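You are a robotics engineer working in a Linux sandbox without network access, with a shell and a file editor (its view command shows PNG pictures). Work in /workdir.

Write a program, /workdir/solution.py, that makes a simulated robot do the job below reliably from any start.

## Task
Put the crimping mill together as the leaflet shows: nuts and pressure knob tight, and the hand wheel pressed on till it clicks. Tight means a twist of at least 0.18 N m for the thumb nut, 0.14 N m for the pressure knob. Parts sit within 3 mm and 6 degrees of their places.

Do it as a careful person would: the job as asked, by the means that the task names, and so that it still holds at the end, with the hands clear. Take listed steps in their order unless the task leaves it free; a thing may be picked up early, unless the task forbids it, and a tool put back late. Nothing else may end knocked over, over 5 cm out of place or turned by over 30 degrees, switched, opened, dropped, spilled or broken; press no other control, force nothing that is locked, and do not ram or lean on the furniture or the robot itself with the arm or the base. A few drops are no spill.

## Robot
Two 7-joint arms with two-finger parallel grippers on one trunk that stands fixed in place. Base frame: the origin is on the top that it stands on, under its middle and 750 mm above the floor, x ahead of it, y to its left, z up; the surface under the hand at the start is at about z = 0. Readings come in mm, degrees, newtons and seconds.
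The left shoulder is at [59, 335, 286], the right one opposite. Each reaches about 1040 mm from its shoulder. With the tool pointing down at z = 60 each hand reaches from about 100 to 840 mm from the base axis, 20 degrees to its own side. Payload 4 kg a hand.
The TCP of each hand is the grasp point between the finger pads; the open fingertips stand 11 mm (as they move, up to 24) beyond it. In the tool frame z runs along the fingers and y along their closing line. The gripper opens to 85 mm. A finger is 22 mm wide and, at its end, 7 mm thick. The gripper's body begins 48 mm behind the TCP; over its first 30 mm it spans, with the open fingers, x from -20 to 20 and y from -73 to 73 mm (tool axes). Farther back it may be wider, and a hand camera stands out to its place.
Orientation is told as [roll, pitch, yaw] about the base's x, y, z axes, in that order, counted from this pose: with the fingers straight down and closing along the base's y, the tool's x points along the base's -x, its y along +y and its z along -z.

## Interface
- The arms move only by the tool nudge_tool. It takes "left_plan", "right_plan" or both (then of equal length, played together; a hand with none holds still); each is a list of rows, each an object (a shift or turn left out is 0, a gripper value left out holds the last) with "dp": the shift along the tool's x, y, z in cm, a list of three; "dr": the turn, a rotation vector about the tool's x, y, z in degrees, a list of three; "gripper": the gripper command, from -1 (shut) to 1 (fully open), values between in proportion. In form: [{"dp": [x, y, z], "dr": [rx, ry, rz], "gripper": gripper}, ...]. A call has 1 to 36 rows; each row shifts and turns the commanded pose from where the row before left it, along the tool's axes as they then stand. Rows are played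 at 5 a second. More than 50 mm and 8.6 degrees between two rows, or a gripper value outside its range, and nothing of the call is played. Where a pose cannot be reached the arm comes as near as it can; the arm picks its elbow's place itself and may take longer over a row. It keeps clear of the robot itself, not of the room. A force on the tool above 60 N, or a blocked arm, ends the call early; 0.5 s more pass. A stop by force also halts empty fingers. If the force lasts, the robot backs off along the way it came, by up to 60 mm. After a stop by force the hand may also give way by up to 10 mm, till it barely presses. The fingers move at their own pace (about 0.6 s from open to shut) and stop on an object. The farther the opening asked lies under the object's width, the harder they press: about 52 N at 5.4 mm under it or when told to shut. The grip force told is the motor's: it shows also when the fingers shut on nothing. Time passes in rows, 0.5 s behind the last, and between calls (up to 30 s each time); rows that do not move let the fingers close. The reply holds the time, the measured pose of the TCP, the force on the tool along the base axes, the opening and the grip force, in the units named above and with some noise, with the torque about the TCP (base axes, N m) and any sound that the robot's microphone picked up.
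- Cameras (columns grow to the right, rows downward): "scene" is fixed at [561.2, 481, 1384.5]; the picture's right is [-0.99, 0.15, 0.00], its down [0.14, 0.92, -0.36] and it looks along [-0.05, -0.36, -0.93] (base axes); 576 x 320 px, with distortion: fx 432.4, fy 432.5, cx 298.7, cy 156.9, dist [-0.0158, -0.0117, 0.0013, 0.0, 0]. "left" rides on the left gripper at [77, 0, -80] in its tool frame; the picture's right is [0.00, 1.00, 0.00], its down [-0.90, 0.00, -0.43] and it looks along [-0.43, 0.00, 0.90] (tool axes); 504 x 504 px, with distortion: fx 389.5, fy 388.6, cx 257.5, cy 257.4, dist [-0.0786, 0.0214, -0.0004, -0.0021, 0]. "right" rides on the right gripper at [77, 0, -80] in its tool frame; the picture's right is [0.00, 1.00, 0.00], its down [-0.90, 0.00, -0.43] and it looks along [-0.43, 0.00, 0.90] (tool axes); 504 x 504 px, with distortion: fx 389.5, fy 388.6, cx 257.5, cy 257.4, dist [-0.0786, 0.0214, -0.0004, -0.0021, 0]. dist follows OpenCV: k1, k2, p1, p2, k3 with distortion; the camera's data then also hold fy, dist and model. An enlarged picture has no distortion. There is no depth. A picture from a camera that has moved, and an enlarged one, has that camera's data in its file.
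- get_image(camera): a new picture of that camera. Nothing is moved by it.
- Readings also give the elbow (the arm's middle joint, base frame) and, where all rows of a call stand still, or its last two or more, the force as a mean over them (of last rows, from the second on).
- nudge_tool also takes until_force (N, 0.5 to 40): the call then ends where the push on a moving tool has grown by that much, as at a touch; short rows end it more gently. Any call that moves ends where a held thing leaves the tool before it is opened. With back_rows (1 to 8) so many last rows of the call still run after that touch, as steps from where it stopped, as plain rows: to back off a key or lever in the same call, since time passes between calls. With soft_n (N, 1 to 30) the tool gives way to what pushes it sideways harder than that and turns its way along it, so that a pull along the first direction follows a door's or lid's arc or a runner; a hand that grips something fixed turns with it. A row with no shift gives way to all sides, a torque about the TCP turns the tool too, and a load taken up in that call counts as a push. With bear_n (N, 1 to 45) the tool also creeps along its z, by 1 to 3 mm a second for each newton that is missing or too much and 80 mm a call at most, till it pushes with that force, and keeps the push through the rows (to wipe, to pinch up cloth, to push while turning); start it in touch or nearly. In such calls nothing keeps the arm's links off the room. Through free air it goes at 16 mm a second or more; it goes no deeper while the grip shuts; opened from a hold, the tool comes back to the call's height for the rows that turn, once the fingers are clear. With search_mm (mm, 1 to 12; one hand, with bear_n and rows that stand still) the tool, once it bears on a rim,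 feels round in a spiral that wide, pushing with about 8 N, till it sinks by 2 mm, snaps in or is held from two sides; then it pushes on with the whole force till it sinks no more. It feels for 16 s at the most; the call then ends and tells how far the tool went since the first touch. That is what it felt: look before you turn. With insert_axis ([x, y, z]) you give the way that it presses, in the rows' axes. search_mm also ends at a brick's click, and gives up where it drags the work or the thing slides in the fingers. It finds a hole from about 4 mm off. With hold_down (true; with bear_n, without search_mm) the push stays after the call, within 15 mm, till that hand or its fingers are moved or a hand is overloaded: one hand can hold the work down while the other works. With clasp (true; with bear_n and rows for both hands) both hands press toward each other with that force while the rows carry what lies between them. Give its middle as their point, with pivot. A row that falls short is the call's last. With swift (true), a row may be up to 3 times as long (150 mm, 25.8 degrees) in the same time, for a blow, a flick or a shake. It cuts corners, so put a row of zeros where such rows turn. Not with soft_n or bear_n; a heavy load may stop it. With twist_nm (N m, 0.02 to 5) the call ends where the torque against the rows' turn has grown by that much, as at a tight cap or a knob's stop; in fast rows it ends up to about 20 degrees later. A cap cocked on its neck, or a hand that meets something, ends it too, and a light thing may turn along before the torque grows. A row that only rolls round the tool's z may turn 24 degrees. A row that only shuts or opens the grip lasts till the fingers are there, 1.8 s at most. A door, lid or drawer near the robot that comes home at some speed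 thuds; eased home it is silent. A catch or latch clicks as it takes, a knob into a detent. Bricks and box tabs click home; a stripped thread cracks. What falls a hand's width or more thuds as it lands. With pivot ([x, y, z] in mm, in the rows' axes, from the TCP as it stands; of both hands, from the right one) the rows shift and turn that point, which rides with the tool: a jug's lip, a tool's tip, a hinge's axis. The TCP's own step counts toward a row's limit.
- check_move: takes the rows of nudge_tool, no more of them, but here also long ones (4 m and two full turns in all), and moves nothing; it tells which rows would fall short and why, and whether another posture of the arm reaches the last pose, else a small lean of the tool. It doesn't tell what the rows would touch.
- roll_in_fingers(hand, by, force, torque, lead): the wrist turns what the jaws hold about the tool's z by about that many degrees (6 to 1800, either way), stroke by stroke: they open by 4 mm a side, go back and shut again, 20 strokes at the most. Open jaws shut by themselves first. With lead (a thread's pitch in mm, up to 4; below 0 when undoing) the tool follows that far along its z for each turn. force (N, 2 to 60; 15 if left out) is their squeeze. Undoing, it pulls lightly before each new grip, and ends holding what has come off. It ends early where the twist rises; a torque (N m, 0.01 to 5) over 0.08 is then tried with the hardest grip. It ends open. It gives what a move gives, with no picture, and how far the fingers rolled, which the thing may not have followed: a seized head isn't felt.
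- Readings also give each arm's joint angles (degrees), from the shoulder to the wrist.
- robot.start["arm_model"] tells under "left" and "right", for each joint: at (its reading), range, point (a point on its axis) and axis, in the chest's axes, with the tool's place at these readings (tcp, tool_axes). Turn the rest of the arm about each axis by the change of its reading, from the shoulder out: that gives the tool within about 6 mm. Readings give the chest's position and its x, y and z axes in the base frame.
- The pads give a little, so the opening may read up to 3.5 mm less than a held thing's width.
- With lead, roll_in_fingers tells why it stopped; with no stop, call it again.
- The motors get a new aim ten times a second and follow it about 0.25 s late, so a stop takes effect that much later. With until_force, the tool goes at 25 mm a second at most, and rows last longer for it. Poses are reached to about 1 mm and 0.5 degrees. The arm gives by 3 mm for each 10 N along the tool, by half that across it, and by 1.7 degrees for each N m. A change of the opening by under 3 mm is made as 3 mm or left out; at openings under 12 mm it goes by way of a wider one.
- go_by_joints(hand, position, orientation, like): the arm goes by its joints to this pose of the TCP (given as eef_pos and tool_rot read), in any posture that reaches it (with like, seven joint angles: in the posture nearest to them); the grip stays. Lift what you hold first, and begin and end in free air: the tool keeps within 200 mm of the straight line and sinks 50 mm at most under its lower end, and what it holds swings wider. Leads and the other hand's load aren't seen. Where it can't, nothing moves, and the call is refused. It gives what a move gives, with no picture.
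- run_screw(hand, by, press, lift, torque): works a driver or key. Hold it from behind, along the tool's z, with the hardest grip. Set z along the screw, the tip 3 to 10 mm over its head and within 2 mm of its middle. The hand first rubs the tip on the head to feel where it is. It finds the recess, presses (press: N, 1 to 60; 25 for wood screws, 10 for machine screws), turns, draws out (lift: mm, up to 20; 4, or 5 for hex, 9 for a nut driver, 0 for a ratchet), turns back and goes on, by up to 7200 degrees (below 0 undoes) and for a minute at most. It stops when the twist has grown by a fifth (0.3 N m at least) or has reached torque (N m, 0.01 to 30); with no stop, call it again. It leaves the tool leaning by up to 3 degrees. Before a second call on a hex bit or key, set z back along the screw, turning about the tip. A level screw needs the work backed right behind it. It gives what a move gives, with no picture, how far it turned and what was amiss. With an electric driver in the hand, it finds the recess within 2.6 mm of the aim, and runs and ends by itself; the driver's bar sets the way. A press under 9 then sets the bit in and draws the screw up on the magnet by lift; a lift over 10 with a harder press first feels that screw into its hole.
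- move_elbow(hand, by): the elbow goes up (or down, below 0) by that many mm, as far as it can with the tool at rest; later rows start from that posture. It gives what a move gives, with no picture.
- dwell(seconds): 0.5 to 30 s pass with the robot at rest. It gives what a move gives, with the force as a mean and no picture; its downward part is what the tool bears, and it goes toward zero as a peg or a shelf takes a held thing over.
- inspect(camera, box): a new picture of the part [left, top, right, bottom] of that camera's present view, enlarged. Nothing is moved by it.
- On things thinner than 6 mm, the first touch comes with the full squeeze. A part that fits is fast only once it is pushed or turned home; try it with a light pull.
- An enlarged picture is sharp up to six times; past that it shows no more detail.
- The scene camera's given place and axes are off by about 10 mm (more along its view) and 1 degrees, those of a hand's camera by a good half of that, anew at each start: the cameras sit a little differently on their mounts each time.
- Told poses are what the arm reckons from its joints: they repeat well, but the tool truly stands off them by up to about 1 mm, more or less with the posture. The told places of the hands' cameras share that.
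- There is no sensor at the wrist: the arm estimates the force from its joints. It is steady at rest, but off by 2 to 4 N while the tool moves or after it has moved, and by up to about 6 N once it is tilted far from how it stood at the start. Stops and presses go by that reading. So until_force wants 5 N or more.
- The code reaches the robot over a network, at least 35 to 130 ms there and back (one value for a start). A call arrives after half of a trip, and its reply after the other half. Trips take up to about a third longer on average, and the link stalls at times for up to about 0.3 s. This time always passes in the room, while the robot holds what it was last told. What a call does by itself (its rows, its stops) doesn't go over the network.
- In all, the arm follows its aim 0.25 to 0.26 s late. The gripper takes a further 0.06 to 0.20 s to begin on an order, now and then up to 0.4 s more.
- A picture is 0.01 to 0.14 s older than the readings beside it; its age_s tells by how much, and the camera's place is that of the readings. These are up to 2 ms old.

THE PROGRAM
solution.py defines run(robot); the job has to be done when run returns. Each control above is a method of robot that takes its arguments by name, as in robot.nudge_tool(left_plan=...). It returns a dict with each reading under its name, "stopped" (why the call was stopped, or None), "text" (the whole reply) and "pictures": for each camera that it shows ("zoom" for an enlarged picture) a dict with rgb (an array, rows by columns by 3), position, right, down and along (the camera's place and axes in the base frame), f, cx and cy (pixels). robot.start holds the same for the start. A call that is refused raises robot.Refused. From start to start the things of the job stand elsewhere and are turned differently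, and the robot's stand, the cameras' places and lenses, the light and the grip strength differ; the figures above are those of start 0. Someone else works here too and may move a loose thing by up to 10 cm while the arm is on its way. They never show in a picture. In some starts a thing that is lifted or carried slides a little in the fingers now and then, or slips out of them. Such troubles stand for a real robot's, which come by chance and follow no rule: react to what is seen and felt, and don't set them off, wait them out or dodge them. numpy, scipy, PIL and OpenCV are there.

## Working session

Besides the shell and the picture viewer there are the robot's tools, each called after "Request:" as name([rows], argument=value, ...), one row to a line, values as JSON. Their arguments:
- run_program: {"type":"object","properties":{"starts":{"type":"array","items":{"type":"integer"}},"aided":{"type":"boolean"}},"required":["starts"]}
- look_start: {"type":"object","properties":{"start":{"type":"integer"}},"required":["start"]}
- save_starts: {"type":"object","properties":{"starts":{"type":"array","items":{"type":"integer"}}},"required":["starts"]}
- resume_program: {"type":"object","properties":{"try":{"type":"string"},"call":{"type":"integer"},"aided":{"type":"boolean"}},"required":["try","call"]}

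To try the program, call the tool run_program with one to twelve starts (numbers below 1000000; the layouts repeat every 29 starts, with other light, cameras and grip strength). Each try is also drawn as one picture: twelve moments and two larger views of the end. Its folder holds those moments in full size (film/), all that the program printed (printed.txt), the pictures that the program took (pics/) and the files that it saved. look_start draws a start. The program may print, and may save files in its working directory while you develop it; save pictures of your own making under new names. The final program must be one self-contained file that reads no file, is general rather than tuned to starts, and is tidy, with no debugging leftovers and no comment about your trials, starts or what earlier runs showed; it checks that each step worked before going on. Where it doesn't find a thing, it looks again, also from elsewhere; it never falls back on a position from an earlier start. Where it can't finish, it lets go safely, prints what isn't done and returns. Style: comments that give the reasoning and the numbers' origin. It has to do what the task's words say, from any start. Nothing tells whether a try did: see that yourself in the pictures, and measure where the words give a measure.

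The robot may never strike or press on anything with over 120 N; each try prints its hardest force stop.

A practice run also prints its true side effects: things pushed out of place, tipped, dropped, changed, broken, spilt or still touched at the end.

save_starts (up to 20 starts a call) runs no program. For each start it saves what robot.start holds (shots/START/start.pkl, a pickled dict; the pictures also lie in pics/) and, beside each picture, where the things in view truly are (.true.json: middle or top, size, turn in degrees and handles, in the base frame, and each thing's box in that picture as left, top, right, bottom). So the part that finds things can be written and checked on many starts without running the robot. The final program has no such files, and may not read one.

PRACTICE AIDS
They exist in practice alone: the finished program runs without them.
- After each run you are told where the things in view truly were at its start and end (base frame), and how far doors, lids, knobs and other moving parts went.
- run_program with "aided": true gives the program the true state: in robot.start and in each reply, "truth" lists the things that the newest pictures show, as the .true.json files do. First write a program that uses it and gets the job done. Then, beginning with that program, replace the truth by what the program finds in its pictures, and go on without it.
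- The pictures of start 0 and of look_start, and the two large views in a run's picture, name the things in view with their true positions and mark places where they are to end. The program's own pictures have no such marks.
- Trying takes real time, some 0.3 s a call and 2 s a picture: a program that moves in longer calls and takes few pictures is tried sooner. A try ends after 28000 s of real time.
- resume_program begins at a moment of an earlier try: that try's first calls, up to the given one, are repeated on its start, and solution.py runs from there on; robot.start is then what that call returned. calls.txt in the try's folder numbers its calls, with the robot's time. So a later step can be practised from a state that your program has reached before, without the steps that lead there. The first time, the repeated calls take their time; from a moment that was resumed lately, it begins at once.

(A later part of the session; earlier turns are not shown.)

```bash
cd /workdir/dev && sed -n 256,292p m7_job.py; cat m9_run.py; cat x_log.py x_run.py x_drop.py x_res.py
```

```text
            shift(0, 0, 15) @ goal, shift(0, 0, -2) @ goal, 3), until_force=6)
        self.let_go(hand)

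    def put_back(self, hand):
        """Sets the load down where it was taken, or at a free place if that was on the frame."""
        thing = hand.load
        targets = [thing.pose]
        if np.linalg.norm(thing.middle - self.frame.middle) < FRAME.radius:
            targets = [pose for alike in self.spot_targets(thing.kind, self.relief()) for pose, _ in alike] or targets
        tools = np.array(targets) @ inverse(hand.load_pose)
        self.set_down(hand, targets[np.argmin(hand.strain(tools) + 0.1 * tilt_of(tools))])

    # -------- seating
    def tool_for(self, hand, seat, short):
        """The tool's pose that holds its load so many mm short of the seat."""
        return self.frame.pose @ shift(hand.load.kind.way * short) @ seat @ inverse(hand.load_pose)

    def line_up(self, hand, seat):
        """Brings the load before its seat and corrects by sight, with the load and the frame in the same pictures."""
        kind, near = hand.load.kind, False
        # The frame may have been moved, so it is looked at before the load goes down beside its posts.
        hover = self.tool_for(hand, seat, kind.entry + HOVER + 6)
        rise = STUD_TOP + 10 - carry(hover, hand.outline())[:, 2].min()
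        if rise > 25 and apart(hand.pose, hover)[0] > 20 and np.isfinite(hand.strain(shift(0, 0, rise) @ hover)):
            hand.travel(shift(0, 0, rise) @ hover, self.relief())
            if not self.sight_frame([hand.look()]):
                self.find_frame()
        for _ in range(6):
            if not near:
                hand.travel(self.tool_for(hand, seat, kind.entry + HOVER + 6), self.relief())
            views = self.sight_load(hand)
            if not views:
                raise Trouble(f"the {kind.name} isn't seen in the fingers as it was taken")
            near = self.sight_frame(views)
            if not near:
                self.find_frame()
                continue
def run(robot):
    job = Job(robot)
    for step in (job.assemble, job.withdraw):
        try:
            step()
        except (Trouble, ArithmeticError, ValueError, cv2.error) as trouble:
            print(f"Stopped: {trouble}.")
    missing = [kind.name for kind in PARTS for _ in job.free_seats(kind)]
    print(f"Not fitted: {', '.join(missing)}." if missing else "The mill is put together.")


# ---- development only: logging, overlays, state
import pickle, time, os, traceback, glob
np.set_printoptions(precision=2, suppress=True, linewidth=200)
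_LOG = open("log.txt", "w")
_N = {"call": 0, "pic": 0, "t0": time.time()}
_print = print
def log(*a, **k):
    _print(*a, file=_LOG, **k); _LOG.flush()
def print(*a, **k):
    log("!!", *a, **k); _print(f"[{_N['call']}]", *(str(x)[:170] for x in a), **k)
_call = Link.call
def _logged(self, control, **a):
    t = time.time()
    r = _call(self, control, **a)
    _N["call"] += 1
    if control not in ("inspect", "get_image"):
        side = a.get("hand") or ("left" if "left_plan" in a else "right")
        rows = a.get(side + "_plan", [])
        opts = {k: v for k, v in a.items() if not k.endswith("_plan") and k != "hand"}
        extra = [l[:150] for l in r["text"].split("\n") if not l.startswith(("left_", "right_", "chest", "time_s", "left joints", "right joints", "stops so far"))]
        if any("leant" in l or "limit" in l or "heard" in l or "blocked" in l for l in extra): log(f"   NOTE #{_N['call']} {side} F={r.get(side+'_wrist_force')}", extra)
        log(f"      #{_N['call']} t={r.get('time_s')} real={time.time()-t:.1f} {control[:6]} {side[0]} n={len(rows)} {opts or ''} p={r.get(side+'_eef_pos')} r={r.get(side+'_tool_rot')} F={r.get(side+'_wrist_force')} M={r.get(side+'_moment')} w={r.get(side+'_width')} g={r.get(side+'_grip_force')} {extra or ''}" + (f" j={[round(v) for v in r[side+'_joint angles']]}" if len(rows) > 9 else ""))
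    return r
Link.call = _logged
def snap(tag, views, items, others=()):
    ims = []
    for v in views[-4:]:
        im = np.ascontiguousarray(v.rgb.copy())
        for shape, pose in items:
            if pose is not None:
                for u in v.project(carry(pose, v.edges_of(shape, pose, [o for o in others if o[0] is not shape])[0])):
                    cv2.circle(im, (int(u[0] * 16), int(u[1] * 16)), 12, (0, 255, 0), -1, cv2.LINE_AA, 4)
        ims.append(im)
    h = max(i.shape[0] for i in ims)
    cv2.imwrite(f"s{_N['call']:04d}_{tag.replace(' ', '')}.jpg", np.hstack([np.pad(i, ((0, h - i.shape[0]), (0, 0), (0, 0))) for i in ims])[:, :, ::-1], [1, 82])
_FITS = []
_fit = fit_edges
def fit_edges(*a, **k):
    f = _fit(*a, **k); _FITS.append(f); del _FITS[:-60]
    return f
def spy(owner, name, after, before=None):
    inner = owner[name] if isinstance(owner, dict) else getattr(owner, name)
    def outer(*a, **k):
        memo = before(*a, **k) if before else None
        r = inner(*a, **k)
        after(r, memo, *a, **k)
        return r
    owner.__setitem__(name, outer) if isinstance(owner, dict) else setattr(owner, name, outer)
def fresh(value=None):
    _FITS.clear(); return value
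def _read(r, memo, views, kind, place, floor, others, known=()):
    if r[1] is not None:
        log(f"   read {kind.name} merit {r[0]:.2f} at {carry(r[1], kind.middle).round(1)} tilt {kind.tilt(r[1]):.0f}" + (f" moved {twist_of(inverse(known[0]) @ r[1])}" if known else ""))
    if known: snap("exam" + kind.name, views, [(kind.shape, r[1])], others)
spy(globals(), "read_part", _read)
spy(globals(), "leaflet_in", lambda r, m, views: (log("   leaflet", None if r is None else twist_of(r)), snap("leaf", views, [(LEAFLET.shape, r)])))
spy(globals(), "recognise", lambda r, m, views, kind, *a, **k: log(f"   recognise {kind.name} {r.support:.2f} {r.pose[:3, 3]}") if len(a[0]) == 1 else None)
spy(Job, "find_leaflet", lambda r, m, job, hand: log("   leaflet fit", twist_of(job.leaflet.pose), max(f.support for f in _FITS[-7:])))
spy(Job, "calibrate", lambda r, m, job, hand, *a: log("   mount", hand.side, twist_of(hand.mount), "frame", twist_of(job.frame.pose)))
spy(Job, "list_contents", lambda r, m, job, tray, views: snap("tray", views, [(t.kind.shape, t.pose) for t in job.standing()]))
spy(Job, "turn_down", lambda r, m, job, hand, seat: log("   turned", r, twist_of(inverse(job.frame.pose @ seat) @ hand.pose @ hand.load_pose)))
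spy(globals(), "read_tumbled", lambda r, m, views, kind, c, reach, others: (log(f"   tumbled {kind.name} merit {r[0]:.2f}", None if r[1] is None else (carry(r[1], kind.middle).round(1), round(kind.tilt(r[1])))), snap("tumbled", views, [(kind.shape, r[1])], others)))
spy(Job, "seek", lambda r, m, job, kind: log("   sought", kind.name))
spy(Job, "choose_front", lambda r, m, job: log("   front", heading(job.frame.pose[:3, 0])))
def _sf(r, before, job, views):
    f = max(_FITS[::-1], key=lambda f: (f.pose is job.frame.pose, f.support))
    log(f"   frame {r} sup {f.support:.2f} n {f.count} moved {twist_of(inverse(before) @ f.pose)}")
    if f.support < 0.65: snap("frame", views, [(FRAME.shape, f.pose)], job.around(job.frame))
spy(Job, "sight_frame", _sf, lambda job, views: fresh(job.frame.pose))
def _sl(r, before, job, hand):
    log(f"   load firm {_FITS[0].support:.2f} n {_FITS[0].count} slid {max(f.support for f in _FITS[1:]):.2f} {'SLID' if r[2] else ''} moved {twist_of(r[1].pose @ inverse(before))}")
    snap("load", r[0], [(hand.load.kind.shape, r[0][0].tool @ r[1].pose)])
spy(Job, "match_load", _sl, lambda job, hand: fresh(hand.load_pose))
_merit = merit
def merit(fit, kind, views, others, whole=True):
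    m = _merit(fit, kind, views, others, whole)
    if not whole: _SEAT.append((round(float(m), 2), fit.count, round(float(fit.pose[2, 3]), 1))); _SEAT_VIEWS[:] = [views, others]
    return m
_SEAT, _SEAT_VIEWS = [], []
_ss = Job.sight_seat
def sight_seat(job, hand, thing, seat, allowed=SEATED):
    _SEAT.clear()
    try: return _ss(job, hand, thing, seat, allowed)
    finally:
        log(f"   seat {thing.kind.name} off {twist_of(inverse(job.frame.pose @ seat) @ thing.pose)} {len(_SEAT)} {sorted(_SEAT[-int((thing.kind.entry+4)/3+1+2*(thing.kind.round_about==0)):], reverse=True)[:3]}")
        if _SEAT: snap("seat" + thing.kind.name, _SEAT_VIEWS[0], [(thing.kind.shape, thing.pose)], _SEAT_VIEWS[1])
Job.sight_seat = sight_seat
spy(Job, "examine", lambda p, m, job, t, old: log(f"   plan {t.kind.name} {'PARK ' + str(round(t.kind.tilt(p.target))) + str(p.target[:3, 3]) if p.seat is None else ''} {p.hand.side} cost {p.cost:.1f} drop {p.drop:.1f} tilt {tilt_of(t.pose @ p.grip):.0f} lean {tilt_of(p.target @ p.grip):.0f} hold {p.faces.hold(p.grip):.2f} w {p.faces.width}"))
spy(Job, "insert", lambda r, m, job, hand, seat: log("   inserted", twist_of(inverse(job.frame.pose @ seat) @ hand.pose @ hand.load_pose)))
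KINDS = {k.name: k for k in (*PARTS, FRAME, ROLLER_TRAY, YOKE_TRAY, BARE_TRAY, LEAFLET)}
def save_state(job, kind):
    th = lambda t: (t.kind.name, t.pose, t.seat, t.set_down, t.lost)
    st = dict(frame=th(job.frame), leaflet=th(job.leaflet), trays=[th(t) for t in job.trays], parts=[th(t) for t in job.parts],
              hands=[(h.mount, h.offset, dict(h.lens, rgb=np.zeros(h.lens["rgb"].shape, bool))) for h in job.hands], arm_model=job.link.readings["arm_model"], readings={k: v for k, v in job.link.readings.items() if k != "pictures"})
    pickle.dump(st, open(f"state_{_N['call']}.pkl", "wb"))
    log(f"== {kind.name} at call {_N['call']} t {job.link.readings['time_s']} real {time.time()-_N['t0']:.0f} cpu {time.process_time():.0f}")
spy(Job, "fit", lambda *a: None, save_state)
def load_state(robot, path):
    st = pickle.load(open(path, "rb"))
    _N["call"] = int(path.split("_")[-1][:-4])
    class R:
        def __getattr__(s, n): return getattr(robot, n)
    r = R(); r.start = dict(st["readings"], pictures={s: h[2] for s, h in zip(("left", "right"), st["hands"])})
    job = Job(r)
    def th(n, p, s, d, l=False):
        t = Thing(KINDS[n], p); t.seat, t.set_down, t.lost = s, d, l; return t
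    job.frame, job.leaflet = th(*st["frame"]), th(*st["leaflet"])
    job.trays, job.parts = [th(*t) for t in st["trays"]], [th(*t) for t in st["parts"]]
    for h, (m, o, _) in zip(job.hands, st["hands"]): h.mount, h.offset = m, o; h.aim = h.pose; h.leaflet = job.leaflet.pose
    return job
def guarded(job, steps):
    for step in steps:
        try: step()
        except Trouble as trouble: print("Stopped:", trouble)
        except Exception:
            log(traceback.format_exc()); _print(traceback.format_exc()[-500:])
    print("missing", [kind.name for kind in PARTS for _ in job.free_seats(kind)], job.link.readings["time_s"], round(time.time() - _N["t0"]))
def go_on(job, kinds=PARTS):
    for kind in kinds:
        while job.free_seats(kind): job.persist(job.fit, kind)
def run(robot):
    job = Job(robot)
    guarded(job, (job.assemble, job.withdraw))
# ---- development only: lets some parts fall on their way, to try the recovery
_DROPS = {}
_head = Hand.head_for
def head_for(self, goal, relief):
    if not _DROPS:
        _DROPS["rng"] = rng = np.random.default_rng(int(abs(self.link.robot.start["left_eef_pos"][0] * 10 + 7 * self.link.robot.start["pictures"]["scene"]["position"][0] * 10)))
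        _DROPS["kinds"] = [(FEED, DELIVERY)[rng.integers(2)], (GUIDE, LOW, MIDDLE, TOP)[rng.integers(4)], (LOWER, UPPER, BAR, NUT, KNOB, WHEEL)[rng.integers(6)]]
        log("   will drop", [k.name for k in _DROPS["kinds"]])
    if self.load and self.load.kind in _DROPS["kinds"]:
        _DROPS["kinds"].remove(self.load.kind)
        way = self.way_to(goal, relief)
        self.follow(way[:int(len(way) * _DROPS["rng"].uniform(0.1, 1.1)) + 1])
        print("TEST DROP", self.load.kind.name, (self.pose @ self.load_pose)[:3, 3].round())
        self.link.call("nudge_tool", **{f"{self.side}_plan": [{"gripper": min(1, (self.opening + 6) / 42.5 - 1)}, {}, {}]})
        self.open_to(0)
    return _head(self, goal, relief)
Hand.head_for = head_for
def run(robot):
    job = load_state(robot, "/workdir/runs/027_start3/state_494.pkl")
    guarded(job, (lambda: go_on(job), job.withdraw))
```

```bash
cd /workdir/dev && cat m1_parts.py
```

```text
# ---------------------------------------------------------------- the kit
# All sizes were measured on the parts with the hand cameras. A part's own axes are those that it has in the
# finished mill: x along the rollers toward the hand wheel, y from the feed table to the delivery table, z up.
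ORIGIN = np.zeros(3)
SIDES = (-1, 1)
BASE_TOP, SILL_TOP, TABLE_TOP, POST_TOP, YOKE_TOP, STUD_TOP = 14.0, 22.0, 47.0, 90.0, 98.0, 110.6
BASE_HALF, TRAY_HALF, TRAY_FLOOR = (75, 80), (133, 153), 5.0
STUDS = ((60, -20), (-60, 20))
LEAFLET_LEAN, TALLEST = 60.0, 270.0     # the leaflet is the tallest thing; till it is found, the hands stay above that


def frame_shape():
    shape = Shape(2.37)
    shape.box(-75, 75, -80, 80, 2, BASE_TOP)
    for sx, sy in itertools.product(SIDES, SIDES):
        shape.slot(36 * sx, 52 * sy, BASE_TOP, 2.25, 17.3, 1.2)
        # A post, with a chamfer of 1.5 x 2 mm on the three sides that lead a bearing in.
        x0, x1, y0, y1, neck = 54 * sx, 66 * sx, 10.4 * sy, 30 * sy, POST_TOP - 2
        shape.box(x0, x1, y0, y1, BASE_TOP, neck, edges=False)
        shape.box(x0 + 1.5 * sx, x1 - 1.5 * sx, y0 + 1.5 * sy, y1, BASE_TOP, POST_TOP, edges=False)
        shape.rectangle(x0 + 1.5 * sx, x1 - 1.5 * sx, y0 + 1.5 * sy, y1, POST_TOP)
        shape.line((x0, y0, neck), (x1, y0, neck))
        for x in (x0, x1):
            shape.line((x, y0, SILL_TOP), (x, y0, neck))
            shape.line((x, y1, BASE_TOP), (x, y1, neck))
            shape.line((x, y0, neck), (x, y1, neck))
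    for x, y in STUDS:
        shape.box(x - 6, x + 6, -10.4, 10.4, BASE_TOP, SILL_TOP, edges=False)
        for face in (x - 6, x + 6):
            shape.line((face, -10.4, SILL_TOP), (face, 10.4, SILL_TOP))
        shape.rod(np.array([x, y, 0]), 2, POST_TOP, STUD_TOP - 1, 3, rims=(0, 0))
        shape.arc(np.array([x, y, STUD_TOP]), 2, 2.3, least=10)
    return shape


def table_shape(slotted):
    shape = Shape(2.37)
    shape.box(-48, 48, -25, 25, 35, 41)
    for sx in SIDES:
        shape.box(34 * sx, 38 * sx, -17, 17, 0, 35)
        if slotted:
            shape.slot(24 * sx, -3, 41, 1.7, 10.3, 1.0)
    return shape


def guide_shape():
    shape = Shape(1.13)
    shape.box(-4, 4, -19, 19, -3.7, 10)
    shape.box(-1.5, 1.5, -10.1, 10.1, -10, -3.7)
    return shape


def bearing_shape(height, notches):
    """An H seen from above, whose grooves take the posts; notches tells the ends (-1, 1) that take a shaft."""
    shape = Shape(1.13)
    thick, wide, core, groove, notch, top = 9.4, 14.0, 10.0, 6.4, 4.25, height / 2
    for sy in SIDES:
        shape.box(-thick, thick, sy * notch, sy * core, -top, top, edges=False)
        for sx in SIDES:
            shape.box(sx * groove, sx * thick, sy * core, sy * wide, 1.5 - top, top - 1.5, edges=False)
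            shape.box(sx * (groove + 1.2), sx * thick, sy * core, sy * wide, -top, top, edges=False)
            shape.line((sx * thick, sy * wide, -top), (sx * thick, sy * wide, top))
            shape.line((sx * groove, sy * wide, 1 - top), (sx * groove, sy * wide, top - 1))
            for sz in SIDES:
                shape.line((sx * thick, sy * notch * (sz in notches), sz * top), (sx * thick, sy * wide, sz * top))
                shape.line((sx * thick, sy * wide, sz * top), (sx * (groove + 1), sy * wide, sz * top))
                shape.line((sx * groove, sy * core, sz * (top - 1)), (sx * groove, sy * wide, sz * (top - 1)))
        for sz in SIDES:
            shape.line((-groove, sy * core, sz * top), (groove, sy * core, sz * top))
            if sz in notches:
                shape.line((-thick, sy * notch, sz * top), (thick, sy * notch, sz * top))
    shape.box(-thick, thick, -notch, notch, notch * (-1 in notches) - top, top - notch * (1 in notches), edges=False)
    for sz, sx in itertools.product(notches, SIDES):
        shape.arc(np.array([sx * thick, 0, sz * top]), 0, notch, *((200, 340) if sz > 0 else (20, 160)))
    return shape


def roller_shape(driven):
    """The fluted drum, and at -x the gear; the tips of the teeth make its outline, their flanks its rims."""
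    shape = Shape(1.87, rough=0.3)
    shape.rod(ORIGIN, 0, -48.5, 48.5, 13.95, rims=(0, 0))
    shape.rod(ORIGIN, 0, -49.1, 49.1, 12.7, outline=False)
    shape.rod(ORIGIN, 0, -72, -49.1, 4, rims=(0, 0))
    shape.rod(ORIGIN, 0, -80.7, -72.1, 14.8, rims=(0, 0))
    for x in (-80.9, -71.9):
        shape.arc(x * EX, 0, 14)
    shape.rod(ORIGIN, 0, -83, -80.7, 4, rims=(1, 0))
    if driven:
        shape.rod(ORIGIN, 0, 49.1, 73, 4, rims=(0, 0))
        shape.rod(ORIGIN, 0, 73, 80, 7.5)
        shape.rod(ORIGIN, 0, 80, 91, 4, rims=(0, 1))
    else:
        shape.rod(ORIGIN, 0, 49.1, 69, 4, rims=(0, 1))
    return shape


def bar_shape():
    shape = Shape(2.37)
    shape.box(-66.6, 66.6, -9.6, 9.6, -3.9, 3.9)
    for sx in SIDES:
        shape.box(66.6 * sx, 70.6 * sx, -13.8, 13.8, -3.9, 3.9)
    return shape


def yoke_shape():
    shape = Shape(2.37)
    shape.box(-70, 70, -28, 28, -4, 4)
    for (x, y), radius in zip(STUDS + ((0, 0),), (3.75, 3.75, 4.3)):
        for z in (-4, 4):
            shape.arc(np.array([x, y, z]), 2, radius, least=16)
    return shape


def nut_shape():
    shape = Shape(1.13, rough=0.35)
    shape.rod(ORIGIN, 2, 5.8, 14.3, 12.8, rims=(1, 0))
    shape.rod(ORIGIN, 2, 0, 5.8, 7, rims=(1, 0))
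    shape.arc(15 * EZ, 2, 12.1)
    for z in (0, 15):
        shape.arc(z * EZ, 2, 3.2)
    return shape


def knob_shape():
    shape = Shape(1.13, rough=0.65)
    shape.rod(ORIGIN, 2, 21.9, 33.9, 16.8, rims=(1, 0))
    shape.rod(ORIGIN, 2, 0, 21.9, 4, rims=(1, 0))
    shape.arc(34.9 * EZ, 2, 16.0)
    return shape


def wheel_shape():
    shape = Shape(1.13, rough=0.55)
    shape.rod(ORIGIN, 0, -6, 6, 22.8)
    shape.arc(6 * EX, 0, 4.24)
    shape.arc(-6 * EX, 0, 5.3)
    shape.rod(15 * EZ, 0, 6, 22, 4.6, rims=(0, 1))
    return shape


def tray_shape(fixtures):
    """A tray of 266 x 306 mm with its wooden fixtures (x, y, half sizes, top)."""
    shape = Shape(5.0, rough=0.8, backdrop=True)
    shape.box(-133, 133, -153, 153, 0, 5, edges=False)
    for side in SIDES:
        shape.box(128 * side, 133 * side, -153, 153, 0, 10, edges=False)
        shape.box(-133, 133, 148 * side, 153 * side, 0, 10, edges=False)
        shape.line((133 * side, -135, 10), (133 * side, 135, 10))
        shape.line((-115, 153 * side, 10), (115, 153 * side, 10))
    for x, y, half_x, half_y, top in fixtures:
        shape.box(x - half_x, x + half_x, y - half_y, y + half_y, 5, top, edges=False)
        shape.rectangle(x - half_x, x + half_x, y - half_y, y + half_y, top)
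    return shape


def leaflet_shape():
    """The board of 420 x 302 mm that leans back, from the middle of its foot; with the grid printed on it."""
    shape, lean = Shape(6.0), turn(EX, LEAFLET_LEAN)
    shape.boxes.append((lean @ shift(0, 152.5, -3), np.array([210, 152.5, 2.5])))
    for u in (-210, 210, *(80.7 * (np.arange(6) - 2.5))):
        shape.line(carry(lean, (u, 10, 0)), carry(lean, (u, 272.5, 0)))
    for v in (3, 305, *(10 + 87.5 * np.arange(4))):
        shape.line(carry(lean, (-200, v, 0)), carry(lean, (200, v, 0)))
    return shape


def stand_shape():
    """What of the robot itself stands on the table: the mast in its middle and the feet of the arms."""
    shape = Shape()
    shape.rod(ORIGIN, 2, 0, 330, 55, rims=(0, 0), outline=False)
    for side in SIDES:
        shape.rod(np.array([60, 330 * side, 0]), 2, 0, 330, 50, rims=(0, 0), outline=False)
    return shape


class Faces:
    """Two opposite faces to grip, width apart along the axis across, and the patch of them that the pads should cover.

    enough is the part of the patch (mm^2) that makes a sure grip; fits tells whether the fingers are then out of
    the way at the part's seat. The tips reach bite mm past the patch where there is room, since a thin plate would
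    soon slide out. axes has its origin in the patch's middle and its y across.
    """

    def __init__(self, across, width, centre, half, enough, fits=True, bite=2.5):
        self.width, self.enough, self.fits, self.bite = width, enough, fits, bite
        self.axes = upright(across, EX if across[2] else EZ, centre)
        steps = [np.arange(0.25 - h, h, 0.5) if h else np.zeros(1) for h in half]
        self.patch = centre + np.stack(np.meshgrid(*steps), -1).reshape(-1, 3)

    def turned(self, pose):
        other = copy.copy(self)
        other.axes, other.patch = pose @ self.axes, carry(pose, self.patch)
        return other

    def hold(self, grip):
        """How sure the grip is (0 to 1) with the tool at this pose in the part's axes."""
        x, _, z = carry(inverse(grip), self.patch).T
        return min(1.0, 0.25 * np.count_nonzero((np.abs(x) < 11) & (z < finger_tip(self.width) - 0.5)) / self.enough)


HALF_TURN = [np.eye(4), turn(EZ, 180)]
ANY_WAY_UP = HALF_TURN + [turn(EX, 180), turn(EY, 180)]


def all_round(axis):
    return [turn(axis, degrees) for degrees in range(0, 360, 15)]


class Kind:
    """A kind of part.

    twins are the turns that leave it the same, round the axis (0 or 2) that it is round about, if any.
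    It comes to its seat from the side that way points to, begins to engage entry mm before the seat, and may be
    let go up to drop mm above it, guided as it is there. The last tight mm are pressed, or screwed where there is
    a thread (its pitch in mm, the twist to give in N m). stored are its poses on the trays' wooden fixtures.
    Over the span of x that black gives, it is black instead of its colour.
    """

    def __init__(self, name, shape, colour, twins, faces=(), seats=(), entry=0.0, drop=0.0, round_about=None, way=EZ,
                 stored=(), black=(0, 0), tight=0.0, thread=None):
        self.name, self.shape, self.colour, self.twins, self.way, self.stored = name, shape, colour, twins, way, list(stored)
        self.seats, self.entry, self.drop, self.round_about = seats, entry, drop, round_about
        self.tight, self.thread = tight, thread
        self.faces = list(faces) if round_about is None else [f.turned(t) for f in faces for t in twins[:12]]
        self.middle, self.radius, self.black = shape.middle, shape.radius, black

    def patches(self, eye):
        """Points that this eye (own axes) should see in each colour, drawn in so that none falls on the background."""
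        faces = self.shape.sketch(eye)[2]
        black = (faces[:, 0] > self.black[0]) & (faces[:, 0] < self.black[1])
        groups = [(self.colour, faces[~black])] + [("black", faces[black])] * int(black.sum() > 1)
        return [(colour, 0.8 * points + 0.2 * points.mean(0)) for colour, points in groups]

    def laid(self, rotation, height=0.0):
        """The pose with this rotation that has the middle over the origin and the lowest point at this height."""
        return shift(*-carry(rotation, self.middle)[:2], height - carry(rotation, self.shape.skin)[:, 2].min()) @ rotation

    def rests(self):
        """The ways that the part can lie on a level top, upright first: on each face of its hull that holds it."""
        planes, weight, rests = ConvexHull(self.shape.skin).equations, self.shape.skin.mean(0), []
        for plane in planes[np.argsort(planes[:, 2])]:
            down, height = plane[:3], -plane @ (*weight, 1)
            # A table stays on end, with its weight 46 mm up; the longer parts don't.
            if height < 50 and (planes @ (*(weight + height * down), 1)).max() < 0.3 and all(
                    angle_between(twin[:3, :3] @ down, -rest[2, :3]) > 14 for rest in rests for twin in self.twins):
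                rests.append(self.laid(swing(down, -EZ)))
        return rests

    def attitudes(self):
        """All ways up that the part can have when it leans on something, about 15 degrees apart."""
        attitudes = []
        for n, z in enumerate(np.linspace(-1, 1, 180)):
            down = turn(EZ, 137.5 * n)[:3, :3] @ (np.sqrt(1 - z * z), 0, z)     # the golden angle spreads them evenly
            if all(angle_between(twin[:3, :3] @ down, -other[2, :3]) > 10 for other in attitudes for twin in self.twins):
                attitudes.append(self.laid(swing(down, -EZ)))
        return attitudes

    def tilt(self, pose):
        """By how many degrees a part at this pose lies off the way up that it has in the mill."""
        return min(angle_between((pose @ twin)[:3, 2], EZ) for twin in self.twins)

    def handicap(self, pose):
        """A cost for the way up that a part lies: by its tilt, and more where no grip could take it straight to its seat."""
        direct = self.tilt(pose) < 110 and any(faces.fits and abs((pose @ faces.axes)[2, 1]) < 0.65 for faces in self.faces)
        return self.tilt(pose) / 10 + 10 * (not direct)

    def period(self, rest):
        """By how many degrees a part that lies so has to be turned about the vertical to look the same."""
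        if self.round_about == 2 and abs(rest[2, 2]) > 0.99:
            return 1
        return 360 if self.unlike(rest, turn(EZ, 180) @ rest) else 180

    def unlike(self, a, b):
        """Whether two poses differ by more than a fit makes good, or the part's symmetry."""
        if np.linalg.norm(carry(a, self.middle) - carry(b, self.middle)) > max(4.0, 0.15 * self.radius):
            return True
        return apart_in_turn(a, b @ np.array(self.twins)).min() > 14


def table_kind(name, colour, slotted, y):
    # It is seated by its plate's edges. To turn it over, a leg is taken by its edges or sides, or the plate is pinched.
    faces = [Faces(EY, 50, (0, 0, 38), (9, 0, 3), 100, bite=8.0)]
    for side in SIDES:
        faces += [Faces(EY, 34, (36 * side, 0, 14), (2, 0, 10), 100, fits=False, bite=6.0),
                  Faces(EX, 4, (36 * side, 0, 15), (0, 9, 9), 400, fits=False),
                  Faces(EZ, 6, (0, 15 * side, 38), (9, 9, 0), 300, fits=False)]
    return Kind(name, table_shape(slotted), colour, HALF_TURN[:2 - slotted], faces, [shift(0, y, TABLE_TOP - 41)],
                entry=BASE_TOP + 41 - TABLE_TOP, drop=1.0)


def bearing_kind(name, colour, height, notches, bottom, drop):
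    faces = [Faces(EX, 18.8, ORIGIN, (0, 9, height / 2), 190),
             Faces(EY, 28, ORIGIN, (9, 0, height / 2), 190, fits=False),
             Faces(EZ, height, ORIGIN, (9, 9, 0), 190, fits=False)]
    # It has 0.4 mm of play on the posts and is kept to the outer end of that, since the rollers end 0.6 mm from it.
    return Kind(name, bearing_shape(height, notches), colour, ANY_WAY_UP if len(notches) == 2 else HALF_TURN, faces,
                [shift(x, 0, bottom + height / 2) for x in (-60.3, 60.3)], entry=POST_TOP - bottom, drop=drop)


def roller_kind(name, colour, driven, height):
    return Kind(name, roller_shape(driven), colour, all_round(EX), [Faces(EY, 27.5, ORIGIN, (9, 0, 2), 72)],
                [shift(0, 0, height)], entry=POST_TOP + 4 - height, drop=10.0, round_about=0,
                stored=[shift(0, 0, 25)], black=(-81.5, -71.5))


FRAME = Kind("frame", frame_shape(), "crimson", HALF_TURN)
FEED = table_kind("feed table", "cream", True, -52)
DELIVERY = table_kind("delivery table", "teal", False, 52)
GUIDE = Kind("paper guide", guide_shape(), "red", HALF_TURN,
             [Faces(EX, 8, (0, 0, 3.5), (0, 9, 6.5), 190), Faces(EY, 38, (0, 0, 3.5), (4, 0, 6.5), 150)],
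             [shift(x, -55, TABLE_TOP + 3.7) for x in (-24, 24)], entry=6.3, drop=1.0)
LOW = bearing_kind("low bearing", "brass", 12.3, (1,), SILL_TOP, 24.0)
LOWER = roller_kind("lower roller", "steel", True, 34.05)
MIDDLE = bearing_kind("middle bearing", "pale", 27.3, (-1, 1), 34.3, 3.0)
UPPER = roller_kind("upper roller", "blue", False, 61.35)
TOP = bearing_kind("top bearing", "black", 18.0, (-1,), 61.6, 7.0)
BAR = Kind("pressure bar", bar_shape(), "steel", ANY_WAY_UP, [Faces(EY, 19.2, ORIGIN, (9, 0, 4), 130, bite=5.0)],
           [shift(0, 0, 83.6)], entry=10.4, drop=2.0, stored=[shift(0, 0, 18)])
YOKE = Kind("yoke", yoke_shape(), "crimson", HALF_TURN, [Faces(EY, 56, ORIGIN, (9, 0, 4), 130, bite=6.0)],
            [shift(0, 0, 94)], entry=STUD_TOP - POST_TOP, drop=2.0, stored=[shift(0, 0, 18)])
# Nuts (M6) and knob (M8) get twice the twist that is asked for, since the wrist reads it only to 0.12 N m.
NUT = Kind("thumb nut", nut_shape(), "brass", all_round(EZ), [Faces(EY, 25.6, (0, 0, 10.4), (3, 0, 4.5), 50)],
           [shift(x, y, YOKE_TOP) for x, y in STUDS], entry=STUD_TOP - YOKE_TOP, round_about=2, tight=5.7, thread=(1.0, 0.38))
KNOB = Kind("pressure knob", knob_shape(), "black", all_round(EZ), [Faces(EY, 33.6, (0, 0, 28.4), (3, 0, 6), 66)],
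            [shift(0, 0, 88.2)], entry=9.8, round_about=2, stored=[shift(0, 0, 8.6)], tight=5.6, thread=(1.25, 0.31))
WHEEL = Kind("hand wheel", wheel_shape(), "pale", all_round(EX), [Faces(EY, 45.6, ORIGIN, (6, 0, 3), 72)],
             [shift(85, 0, 34.05)], entry=12.0, round_about=0, way=EX,
             stored=[shift(0, 0, 30) @ crank for crank in all_round(EX)[::2]], black=(9, 23), tight=2.0)
# The leaflet's steps 2 to 13, in its order.
PARTS = (FEED, DELIVERY, GUIDE, LOW, LOWER, MIDDLE, UPPER, TOP, BAR, YOKE, NUT, KNOB, WHEEL)

ROLLER_TRAY = Kind("roller tray", tray_shape([(-101, -71, 12, 50, 13)] + [
    (x, y, 3, 15, 28) for x in (-48, 72) for y in (46, 114)]), "grey", HALF_TURN[:1])
YOKE_TRAY = Kind("yoke tray", tray_shape([(-85, 75, 3, 70, 14), (-5, 75, 3, 70, 14), (85, 25, 15, 15, 19),
                                          (75, 100, 14, 22, 16)]), "grey", HALF_TURN[:1])
BARE_TRAY = Kind("tray", tray_shape([]), "grey", HALF_TURN)
STAND = Kind("robot's stand", stand_shape(), "pale", HALF_TURN[:1])
LEAFLET = Kind("leaflet", leaflet_shape(), "pale", HALF_TURN[:1])


class Thing:
    """One thing in the room; seat is its pose in the frame's axes once it has been fitted there."""

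    def __init__(self, kind, pose):
        self.kind, self.pose, self.seat = kind, pose, None
        self.set_down = 0           # how often a hand has set it down on its way
        self.lost = False           # whether it has gone missing; pose is then where it was last

    @property
    def middle(self):
        return carry(self.pose, self.kind.middle)


def finger_tip(opening):
    """How far the tips stand beyond the TCP: 11 mm when open and 24 mm when shut, on links of 57.5 mm."""
    return 11.5 + np.sqrt(57.5 ** 2 - (37 - (85 - opening) / 2) ** 2) - 44


@functools.cache
def hand_shape(opening, whole=True):
    """The gripper at this opening (whole mm) in the tool's axes; whole adds what its camera can't see."""
    shape, inner, tip = Shape(), opening / 2, finger_tip(opening)
    for side in SIDES:
        shape.box(-11, 11, side * inner, side * (inner + 7), tip - 37.5, tip, edges=False)
        shape.box(-7.5, 7.5, side * inner, side * (inner + 13.5), tip - 38, tip - 7, edges=False)
        shape.box(-14, 14, side * (inner + 2), side * (inner + 35), tip - 65, tip - 37, edges=False)
        shape.box(-19.5, 19.5, side * min(inner + 2, 13), side * (inner + 13), -60, tip - 39, edges=False)
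    shape.box(-20, 20, -73, 73, -95, -48, edges=False)
    if whole:
        shape.box(64, 100, -16, 16, -115, -74, edges=False)
        shape.box(-57, -32, -25, 25, -123, -79, edges=False)
        shape.rod(ORIGIN, 2, -170, -90, 45, rims=(0, 0), outline=False)
        shape.rod(ORIGIN, 2, -360, -170, 68, rims=(0, 0), outline=False)
    return shape
```

View /workdir/runs/030_start113/s0306_seatpaperguide.jpg

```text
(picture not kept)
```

```bash
cd /workdir/runs/030_start113 && ls | grep -E 's0(2[4-9]|3[0-9]|4[01])' | tr '\n' ' '; awk '/== paper guide at call 241/,/== paper guide at call 306/' log.txt | cut -c1-230 | tail -62
```

```text
s0260_exampaperguide.jpg s0268_load.jpg s0271_load.jpg s0280_exampaperguide.jpg s0290_load.jpg s0293_load.jpg s0297_load.jpg s0306_seatpaperguide.jpg s0310_exampaperguide.jpg s0318_load.jpg s0321_load.jpg s0336_exampaperguide.jpg s0350_load.jpg s0353_load.jpg s0363_exampaperguide.jpg s0388_exampaperguide.jpg s0398_load.jpg s0401_load.jpg s0405_load.jpg s0414_seatpaperguide.jpg       #247 t=541.9 real=1.4 nudge_ r n=6  p=[352.9, 78.1, 301.8] r=[13.1, 7.1, -118.9] F=[0.2, 1.8, 0.7] M=[-0.17, -0.13, -0.13] w=84.9 g=0.1 
      #248 t=544.2 real=1.4 move_e r n=0 {'by': 300} p=[353.0, 77.6, 302.2] r=[13.1, 7.2, -119.0] F=[0.9, 0.0, 0.8] M=[0.07, -0.15, -0.07] w=84.9 g=0.0 ['right hand out of reach, approached as far as the arm can: row 1']
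   read paper guide merit 0.83 at [ 320.2 -128.5    3.3] tilt 90
   read paper guide merit 0.73 at [ 320.4 -128.     7.1] tilt 82
   read paper guide merit 0.42 at [437.4 234.4  13.6] tilt 32
   read paper guide merit 0.25 at [365.8   6.3  24.4] tilt 22
   read paper guide merit 0.26 at [394.1  37.1  26.2] tilt 22
   read paper guide merit 0.18 at [398.2 -49.2 117. ] tilt 90
   sought paper guide
      #253 t=573.1 real=19.8 nudge_ r n=21  p=[420.0, -596.0, 364.8] r=[-0.1, -0.1, 144.0] F=[0.2, 0.2, 1.5] M=[0.05, -0.1, -0.08] w=84.9 g=0.0  j=[-70, 28, -57, 72, 23, 92, -19]
      #254 t=574.6 real=1.1 move_e r n=0 {'by': 300} p=[419.9, -595.5, 365.0] r=[-0.1, 0.0, 144.0] F=[1.6, 0.6, 0.7] M=[0.04, 0.12, 0.0] w=84.9 g=0.0 ['right hand out of reach, approached as far as the arm can: row 1']
      #255 t=580.6 real=4.0 nudge_ l n=27  p=[691.1, -27.4, 31.6] r=[-0.2, 55.1, 78.1] F=[2.5, -1.6, -0.7] M=[0.2, 0.28, -0.48] w=85.2 g=0.1  j=[-1, 84, -38, 38, -18, 67, 104]
      #256 t=582.6 real=1.3 move_e l n=0 {'by': 300} p=[691.6, -26.6, 31.7] r=[-0.2, 55.1, 78.2] F=[2.2, -0.8, -0.6] M=[0.12, 0.25, -0.46] w=85.2 g=0.1 ['left hand out of reach, approached as far as the arm can: row 1']
      #257 t=583.7 real=0.7 nudge_ l n=2  p=[690.8, -25.4, 28.0] r=[0.0, 55.6, 78.4] F=[2.3, -0.4, 0.4] M=[0.09, 0.16, -0.31] w=85.2 g=0.0 
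      #259 t=585.0 real=1.0 nudge_ l n=3  p=[684.5, -59.7, 67.7] r=[0.0, 55.1, 78.6] F=[2.4, -2.4, -1.3] M=[-0.01, 0.23, -0.56] w=85.2 g=0.1 
   read paper guide merit 0.61 at [682.3 -74.8   4.3] tilt 89 moved [-0.73 -0.77  0.12 -0.54 -1.5   0.15]
   plan paper guide PARK 0[280. -75.  10.] left cost 10.8 drop 0.0 tilt 54 lean 35 hold 0.32 w 38
      #261 t=591.1 real=3.7 nudge_ l n=1  p=[684.6, -59.5, 67.5] r=[0.0, 55.2, 78.6] F=[2.5, -2.5, -1.1] M=[0.01, 0.22, -0.56] w=47.1 g=0.1 
      #262 t=592.2 real=0.8 nudge_ l n=2  p=[685.1, -59.7, 58.7] r=[-0.1, 53.9, 78.9] F=[2.2, -1.2, -0.6] M=[0.11, 0.26, -0.39] w=47.1 g=0.0 
      #263 t=594.8 real=1.7 nudge_ l n=10 {'until_force': 8} p=[685.6, -60.2, 24.1] r=[-0.2, 53.9, 78.9] F=[1.9, -2.2, -0.2] M=[0.21, 0.06, -0.35] w=47.1 g=0.1  j=[10, 80, -8, 40, -50, 70, 112]
      #264 t=596.5 real=1.6 nudge_ l n=1  p=[685.5, -60.1, 24.6] r=[0.3, 53.9, 79.3] F=[3.4, -2.0, 0.2] M=[0.19, 0.31, -0.61] w=38.1 g=46.8 
      #265 t=598.4 real=2.0 nudge_ l n=7  p=[684.8, -60.2, 64.0] r=[0.3, 53.9, 79.3] F=[2.4, -2.3, -2.2] M=[-0.06, 0.3, -0.4] w=38.1 g=46.7 
      #266 t=602.9 real=5.0 nudge_ l n=19  p=[289.8, -93.4, 50.7] r=[0.2, -34.8, 120.0] F=[0.7, 0.4, -1.4] M=[0.21, 0.2, 0.15] w=38.1 g=46.2  j=[70, 67, 23, 54, -18, 97, 10]
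   load firm 0.73 n 266 slid 0.84 SLID moved [-5.9  -0.08  1.96 -0.01 10.17  0.07]
      #269 t=605.1 real=2.2 nudge_ l n=3  p=[290.1, -93.5, 64.9] r=[0.2, -34.8, 119.9] F=[-0.3, -0.6, -1.9] M=[0.31, 0.08, -0.01] w=38.1 g=46.4 
   load firm 0.75 n 266 slid 0.77  moved [ 0.3  -0.04  0.19  0.02 -0.81 -0.03]
      #272 t=607.2 real=2.0 nudge_ l n=3  p=[289.7, -93.4, 51.2] r=[0.2, -34.8, 119.9] F=[-0.4, -0.7, -1.1] M=[0.2, 0.04, -0.14] w=38.1 g=46.3 
      #273 t=609.5 real=2.7 nudge_ l n=9 {'until_force': 6} p=[289.7, -93.1, 26.2] r=[0.1, -34.0, 120.1] F=[1.6, -1.0, 1.8] M=[0.35, 0.44, 0.04] w=38.1 g=46.7 
      #274 t=610.9 real=1.5 nudge_ l n=1  p=[289.7, -93.0, 26.0] r=[0.1, -33.9, 120.1] F=[1.6, -1.2, -2.4] M=[0.26, 0.4, 0.03] w=41.7 g=0.1 
      #275 t=612.7 real=1.6 nudge_ l n=6  p=[289.9, -92.6, 60.2] r=[0.1, -33.9, 120.1] F=[0.3, 0.7, -1.0] M=[-0.07, 0.13, -0.01] w=41.7 g=0.1 
      #276 t=613.9 real=1.0 nudge_ l n=1  p=[289.9, -92.6, 60.0] r=[0.1, -33.9, 120.1] F=[0.3, 0.7, -1.0] M=[-0.07, 0.13, -0.02] w=85.2 g=0.0 
      #277 t=620.9 real=5.2 nudge_ l n=16  p=[331.6, -45.4, 93.4] r=[0.0, -0.3, 30.1] F=[1.4, 0.3, -1.2] M=[-0.01, 0.28, -0.26] w=85.2 g=0.1  j=[54, 36, 0, 100, 0, 44, 96]
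      #279 t=622.6 real=1.2 nudge_ l n=4  p=[279.8, -76.1, 75.2] r=[0.1, -0.2, 30.1] F=[1.9, -1.1, -0.5] M=[0.29, 0.35, -0.06] w=85.2 g=0.1 
   read paper guide merit 0.90 at [279.6 -75.8   9.9] tilt 1 moved [ 0.44  0.   -0.12 -0.15 -1.11 -0.1 ]
   plan paper guide  left cost 0.1 drop 1.0 tilt 1 lean 0 hold 1.00 w 8
      #281 t=625.9 real=2.4 nudge_ l n=1  p=[280.1, -76.0, 75.4] r=[0.0, -0.1, 30.1] F=[2.0, -1.4, -0.6] M=[0.33, 0.39, -0.09] w=17.1 g=0.0 
      #282 t=627.0 real=0.8 nudge_ l n=2  p=[279.8, -77.0, 65.7] r=[1.3, -0.2, 30.1] F=[1.6, 0.5, -0.1] M=[-0.07, 0.3, -0.06] w=17.1 g=0.2 
      #283 t=629.5 real=1.8 nudge_ l n=10 {'until_force': 8} p=[279.8, -76.6, 30.4] r=[1.2, -0.2, 30.1] F=[0.9, -1.7, -0.6] M=[0.33, 0.08, -0.06] w=17.1 g=0.0  j=[61, 43, 0, 102, 1, 37, 88]
      #284 t=630.7 real=1.3 nudge_ l n=1  p=[279.9, -76.6, 30.6] r=[1.2, -0.2, 30.1] F=[1.1, -2.6, 0.5] M=[0.42, 0.13, -0.07] w=8.1 g=46.4 
      #285 t=632.6 real=2.6 nudge_ l n=7  p=[280.4, -77.0, 71.1] r=[1.2, -0.2, 30.1] F=[2.2, -1.6, -1.3] M=[0.21, 0.48, -0.04] w=8.1 g=46.9 
      #286 t=636.9 real=4.7 nudge_ l n=17  p=[413.7, 23.4, 150.9] r=[0.1, 0.0, 136.0] F=[1.6, 0.3, 0.1] M=[0.01, 0.1, -0.07] w=8.1 g=46.5  j=[60, 33, 29, 96, -19, 56, 20]
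   frame True sup 0.84 n 386 moved [ 0.54  1.05 -0.07 -0.02 -0.02 -0.02]
      #288 t=638.5 real=1.5 nudge_ l n=4  p=[413.5, 23.1, 88.1] r=[0.1, 0.0, 136.0] F=[3.1, 0.3, 0.2] M=[-0.07, 0.43, -0.06] w=8.1 g=46.8 
   load firm 0.64 n 140 slid 0.87 SLID moved [-1.99 -0.09  3.37 -0.36 -1.73  0.13]
      #291 t=640.4 real=1.8 nudge_ l n=3  p=[414.3, 22.6, 102.2] r=[0.2, 0.0, 136.0] F=[2.7, -0.5, 0.7] M=[0.07, 0.47, -0.06] w=8.1 g=47.0 
   load firm 0.70 n 140 slid 0.88 SLID moved [-1.85 -0.11  3.18 -0.35 -1.57  0.12]
      #294 t=642.3 real=1.7 nudge_ l n=3  p=[413.6, 22.8, 87.8] r=[0.1, -0.1, 136.1] F=[1.3, -0.2, 0.2] M=[0.09, 0.14, -0.13] w=8.1 g=47.1 
   frame True sup 0.85 n 329 moved [ 0.09  0.13 -0.19  0.   -0.03  0.02]
      #295 t=643.3 real=1.0 nudge_ l n=2  p=[415.0, 21.3, 86.1] r=[-0.5, 1.4, 136.4] F=[1.8, -0.8, -1.8] M=[0.1, 0.18, 0.02] w=8.1 g=46.6 
   load firm 0.89 n 134 slid 0.89  moved [ 0.   -0.04  0.05 -0.18 -0.14 -0.05]
   frame True sup 0.83 n 299 moved [-0.27 -0.08  0.02 -0.04  0.02  0.01]
      #298 t=645.5 real=1.9 nudge_ l n=5 {'until_force': 8} p=[415.7, 20.6, 77.2] r=[-0.5, 1.3, 136.4] F=[0.8, -0.6, 0.1] M=[-0.03, 0.09, -0.07] w=8.1 g=46.6 ["stopped in row 5 (left hand): the force on the tool changed by as much
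      #299 t=646.7 real=1.4 nudge_ l n=3 {'until_force': 10} p=[415.6, 20.7, 77.1] r=[-0.5, 1.8, 136.5] F=[2.3, -1.3, 5.5] M=[0.25, 0.28, -0.07] w=8.1 g=47.1 
      #300 t=647.9 real=1.4 nudge_ l n=3 {'until_force': 14} p=[415.4, 20.7, 77.1] r=[-0.5, 2.0, 136.5] F=[2.6, -1.1, 9.3] M=[0.22, 0.26, -0.08] w=8.1 g=46.6 
      #301 t=649.1 real=1.7 nudge_ l n=3 {'until_force': 18} p=[415.5, 20.5, 77.1] r=[-0.5, 1.7, 136.5] F=[0.4, -0.4, 14.7] M=[0.07, -0.09, -0.09] w=8.1 g=47.2 
   inserted [-0.08  1.06  2.73  0.13  0.01  0.08]
      #302 t=650.7 real=2.3 nudge_ l n=1  p=[415.4, 20.5, 77.1] r=[-0.5, 1.7, 136.5] F=[2.7, -1.3, -0.9] M=[0.25, 0.39, 0.06] w=11.7 g=0.0 
      #303 t=652.5 real=2.0 nudge_ l n=6  p=[413.0, 21.2, 103.2] r=[-0.3, 1.3, 136.5] F=[0.1, 0.3, -1.5] M=[0.04, -0.08, -0.18] w=11.7 g=0.0 
      #304 t=653.9 real=3.2 nudge_ l n=1  p=[413.0, 21.3, 103.0] r=[-0.3, 1.3, 136.5] F=[0.1, 0.3, -1.6] M=[0.05, -0.09, -0.18] w=85.2 g=0.2 
   frame True sup 0.85 n 344 moved [ 0.2   0.02  0.05 -0.01 -0.02  0.01]
   seat paper guide off [ 0.29  0.04  0.91  2.31 -0.71  0.05] 4 [(0.74, 318, 54.5), (0.73, 318, 55.6), (0.71, 304, 51.7)]
== paper guide at call 306 t 653.9 real 2179 cpu 492
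```

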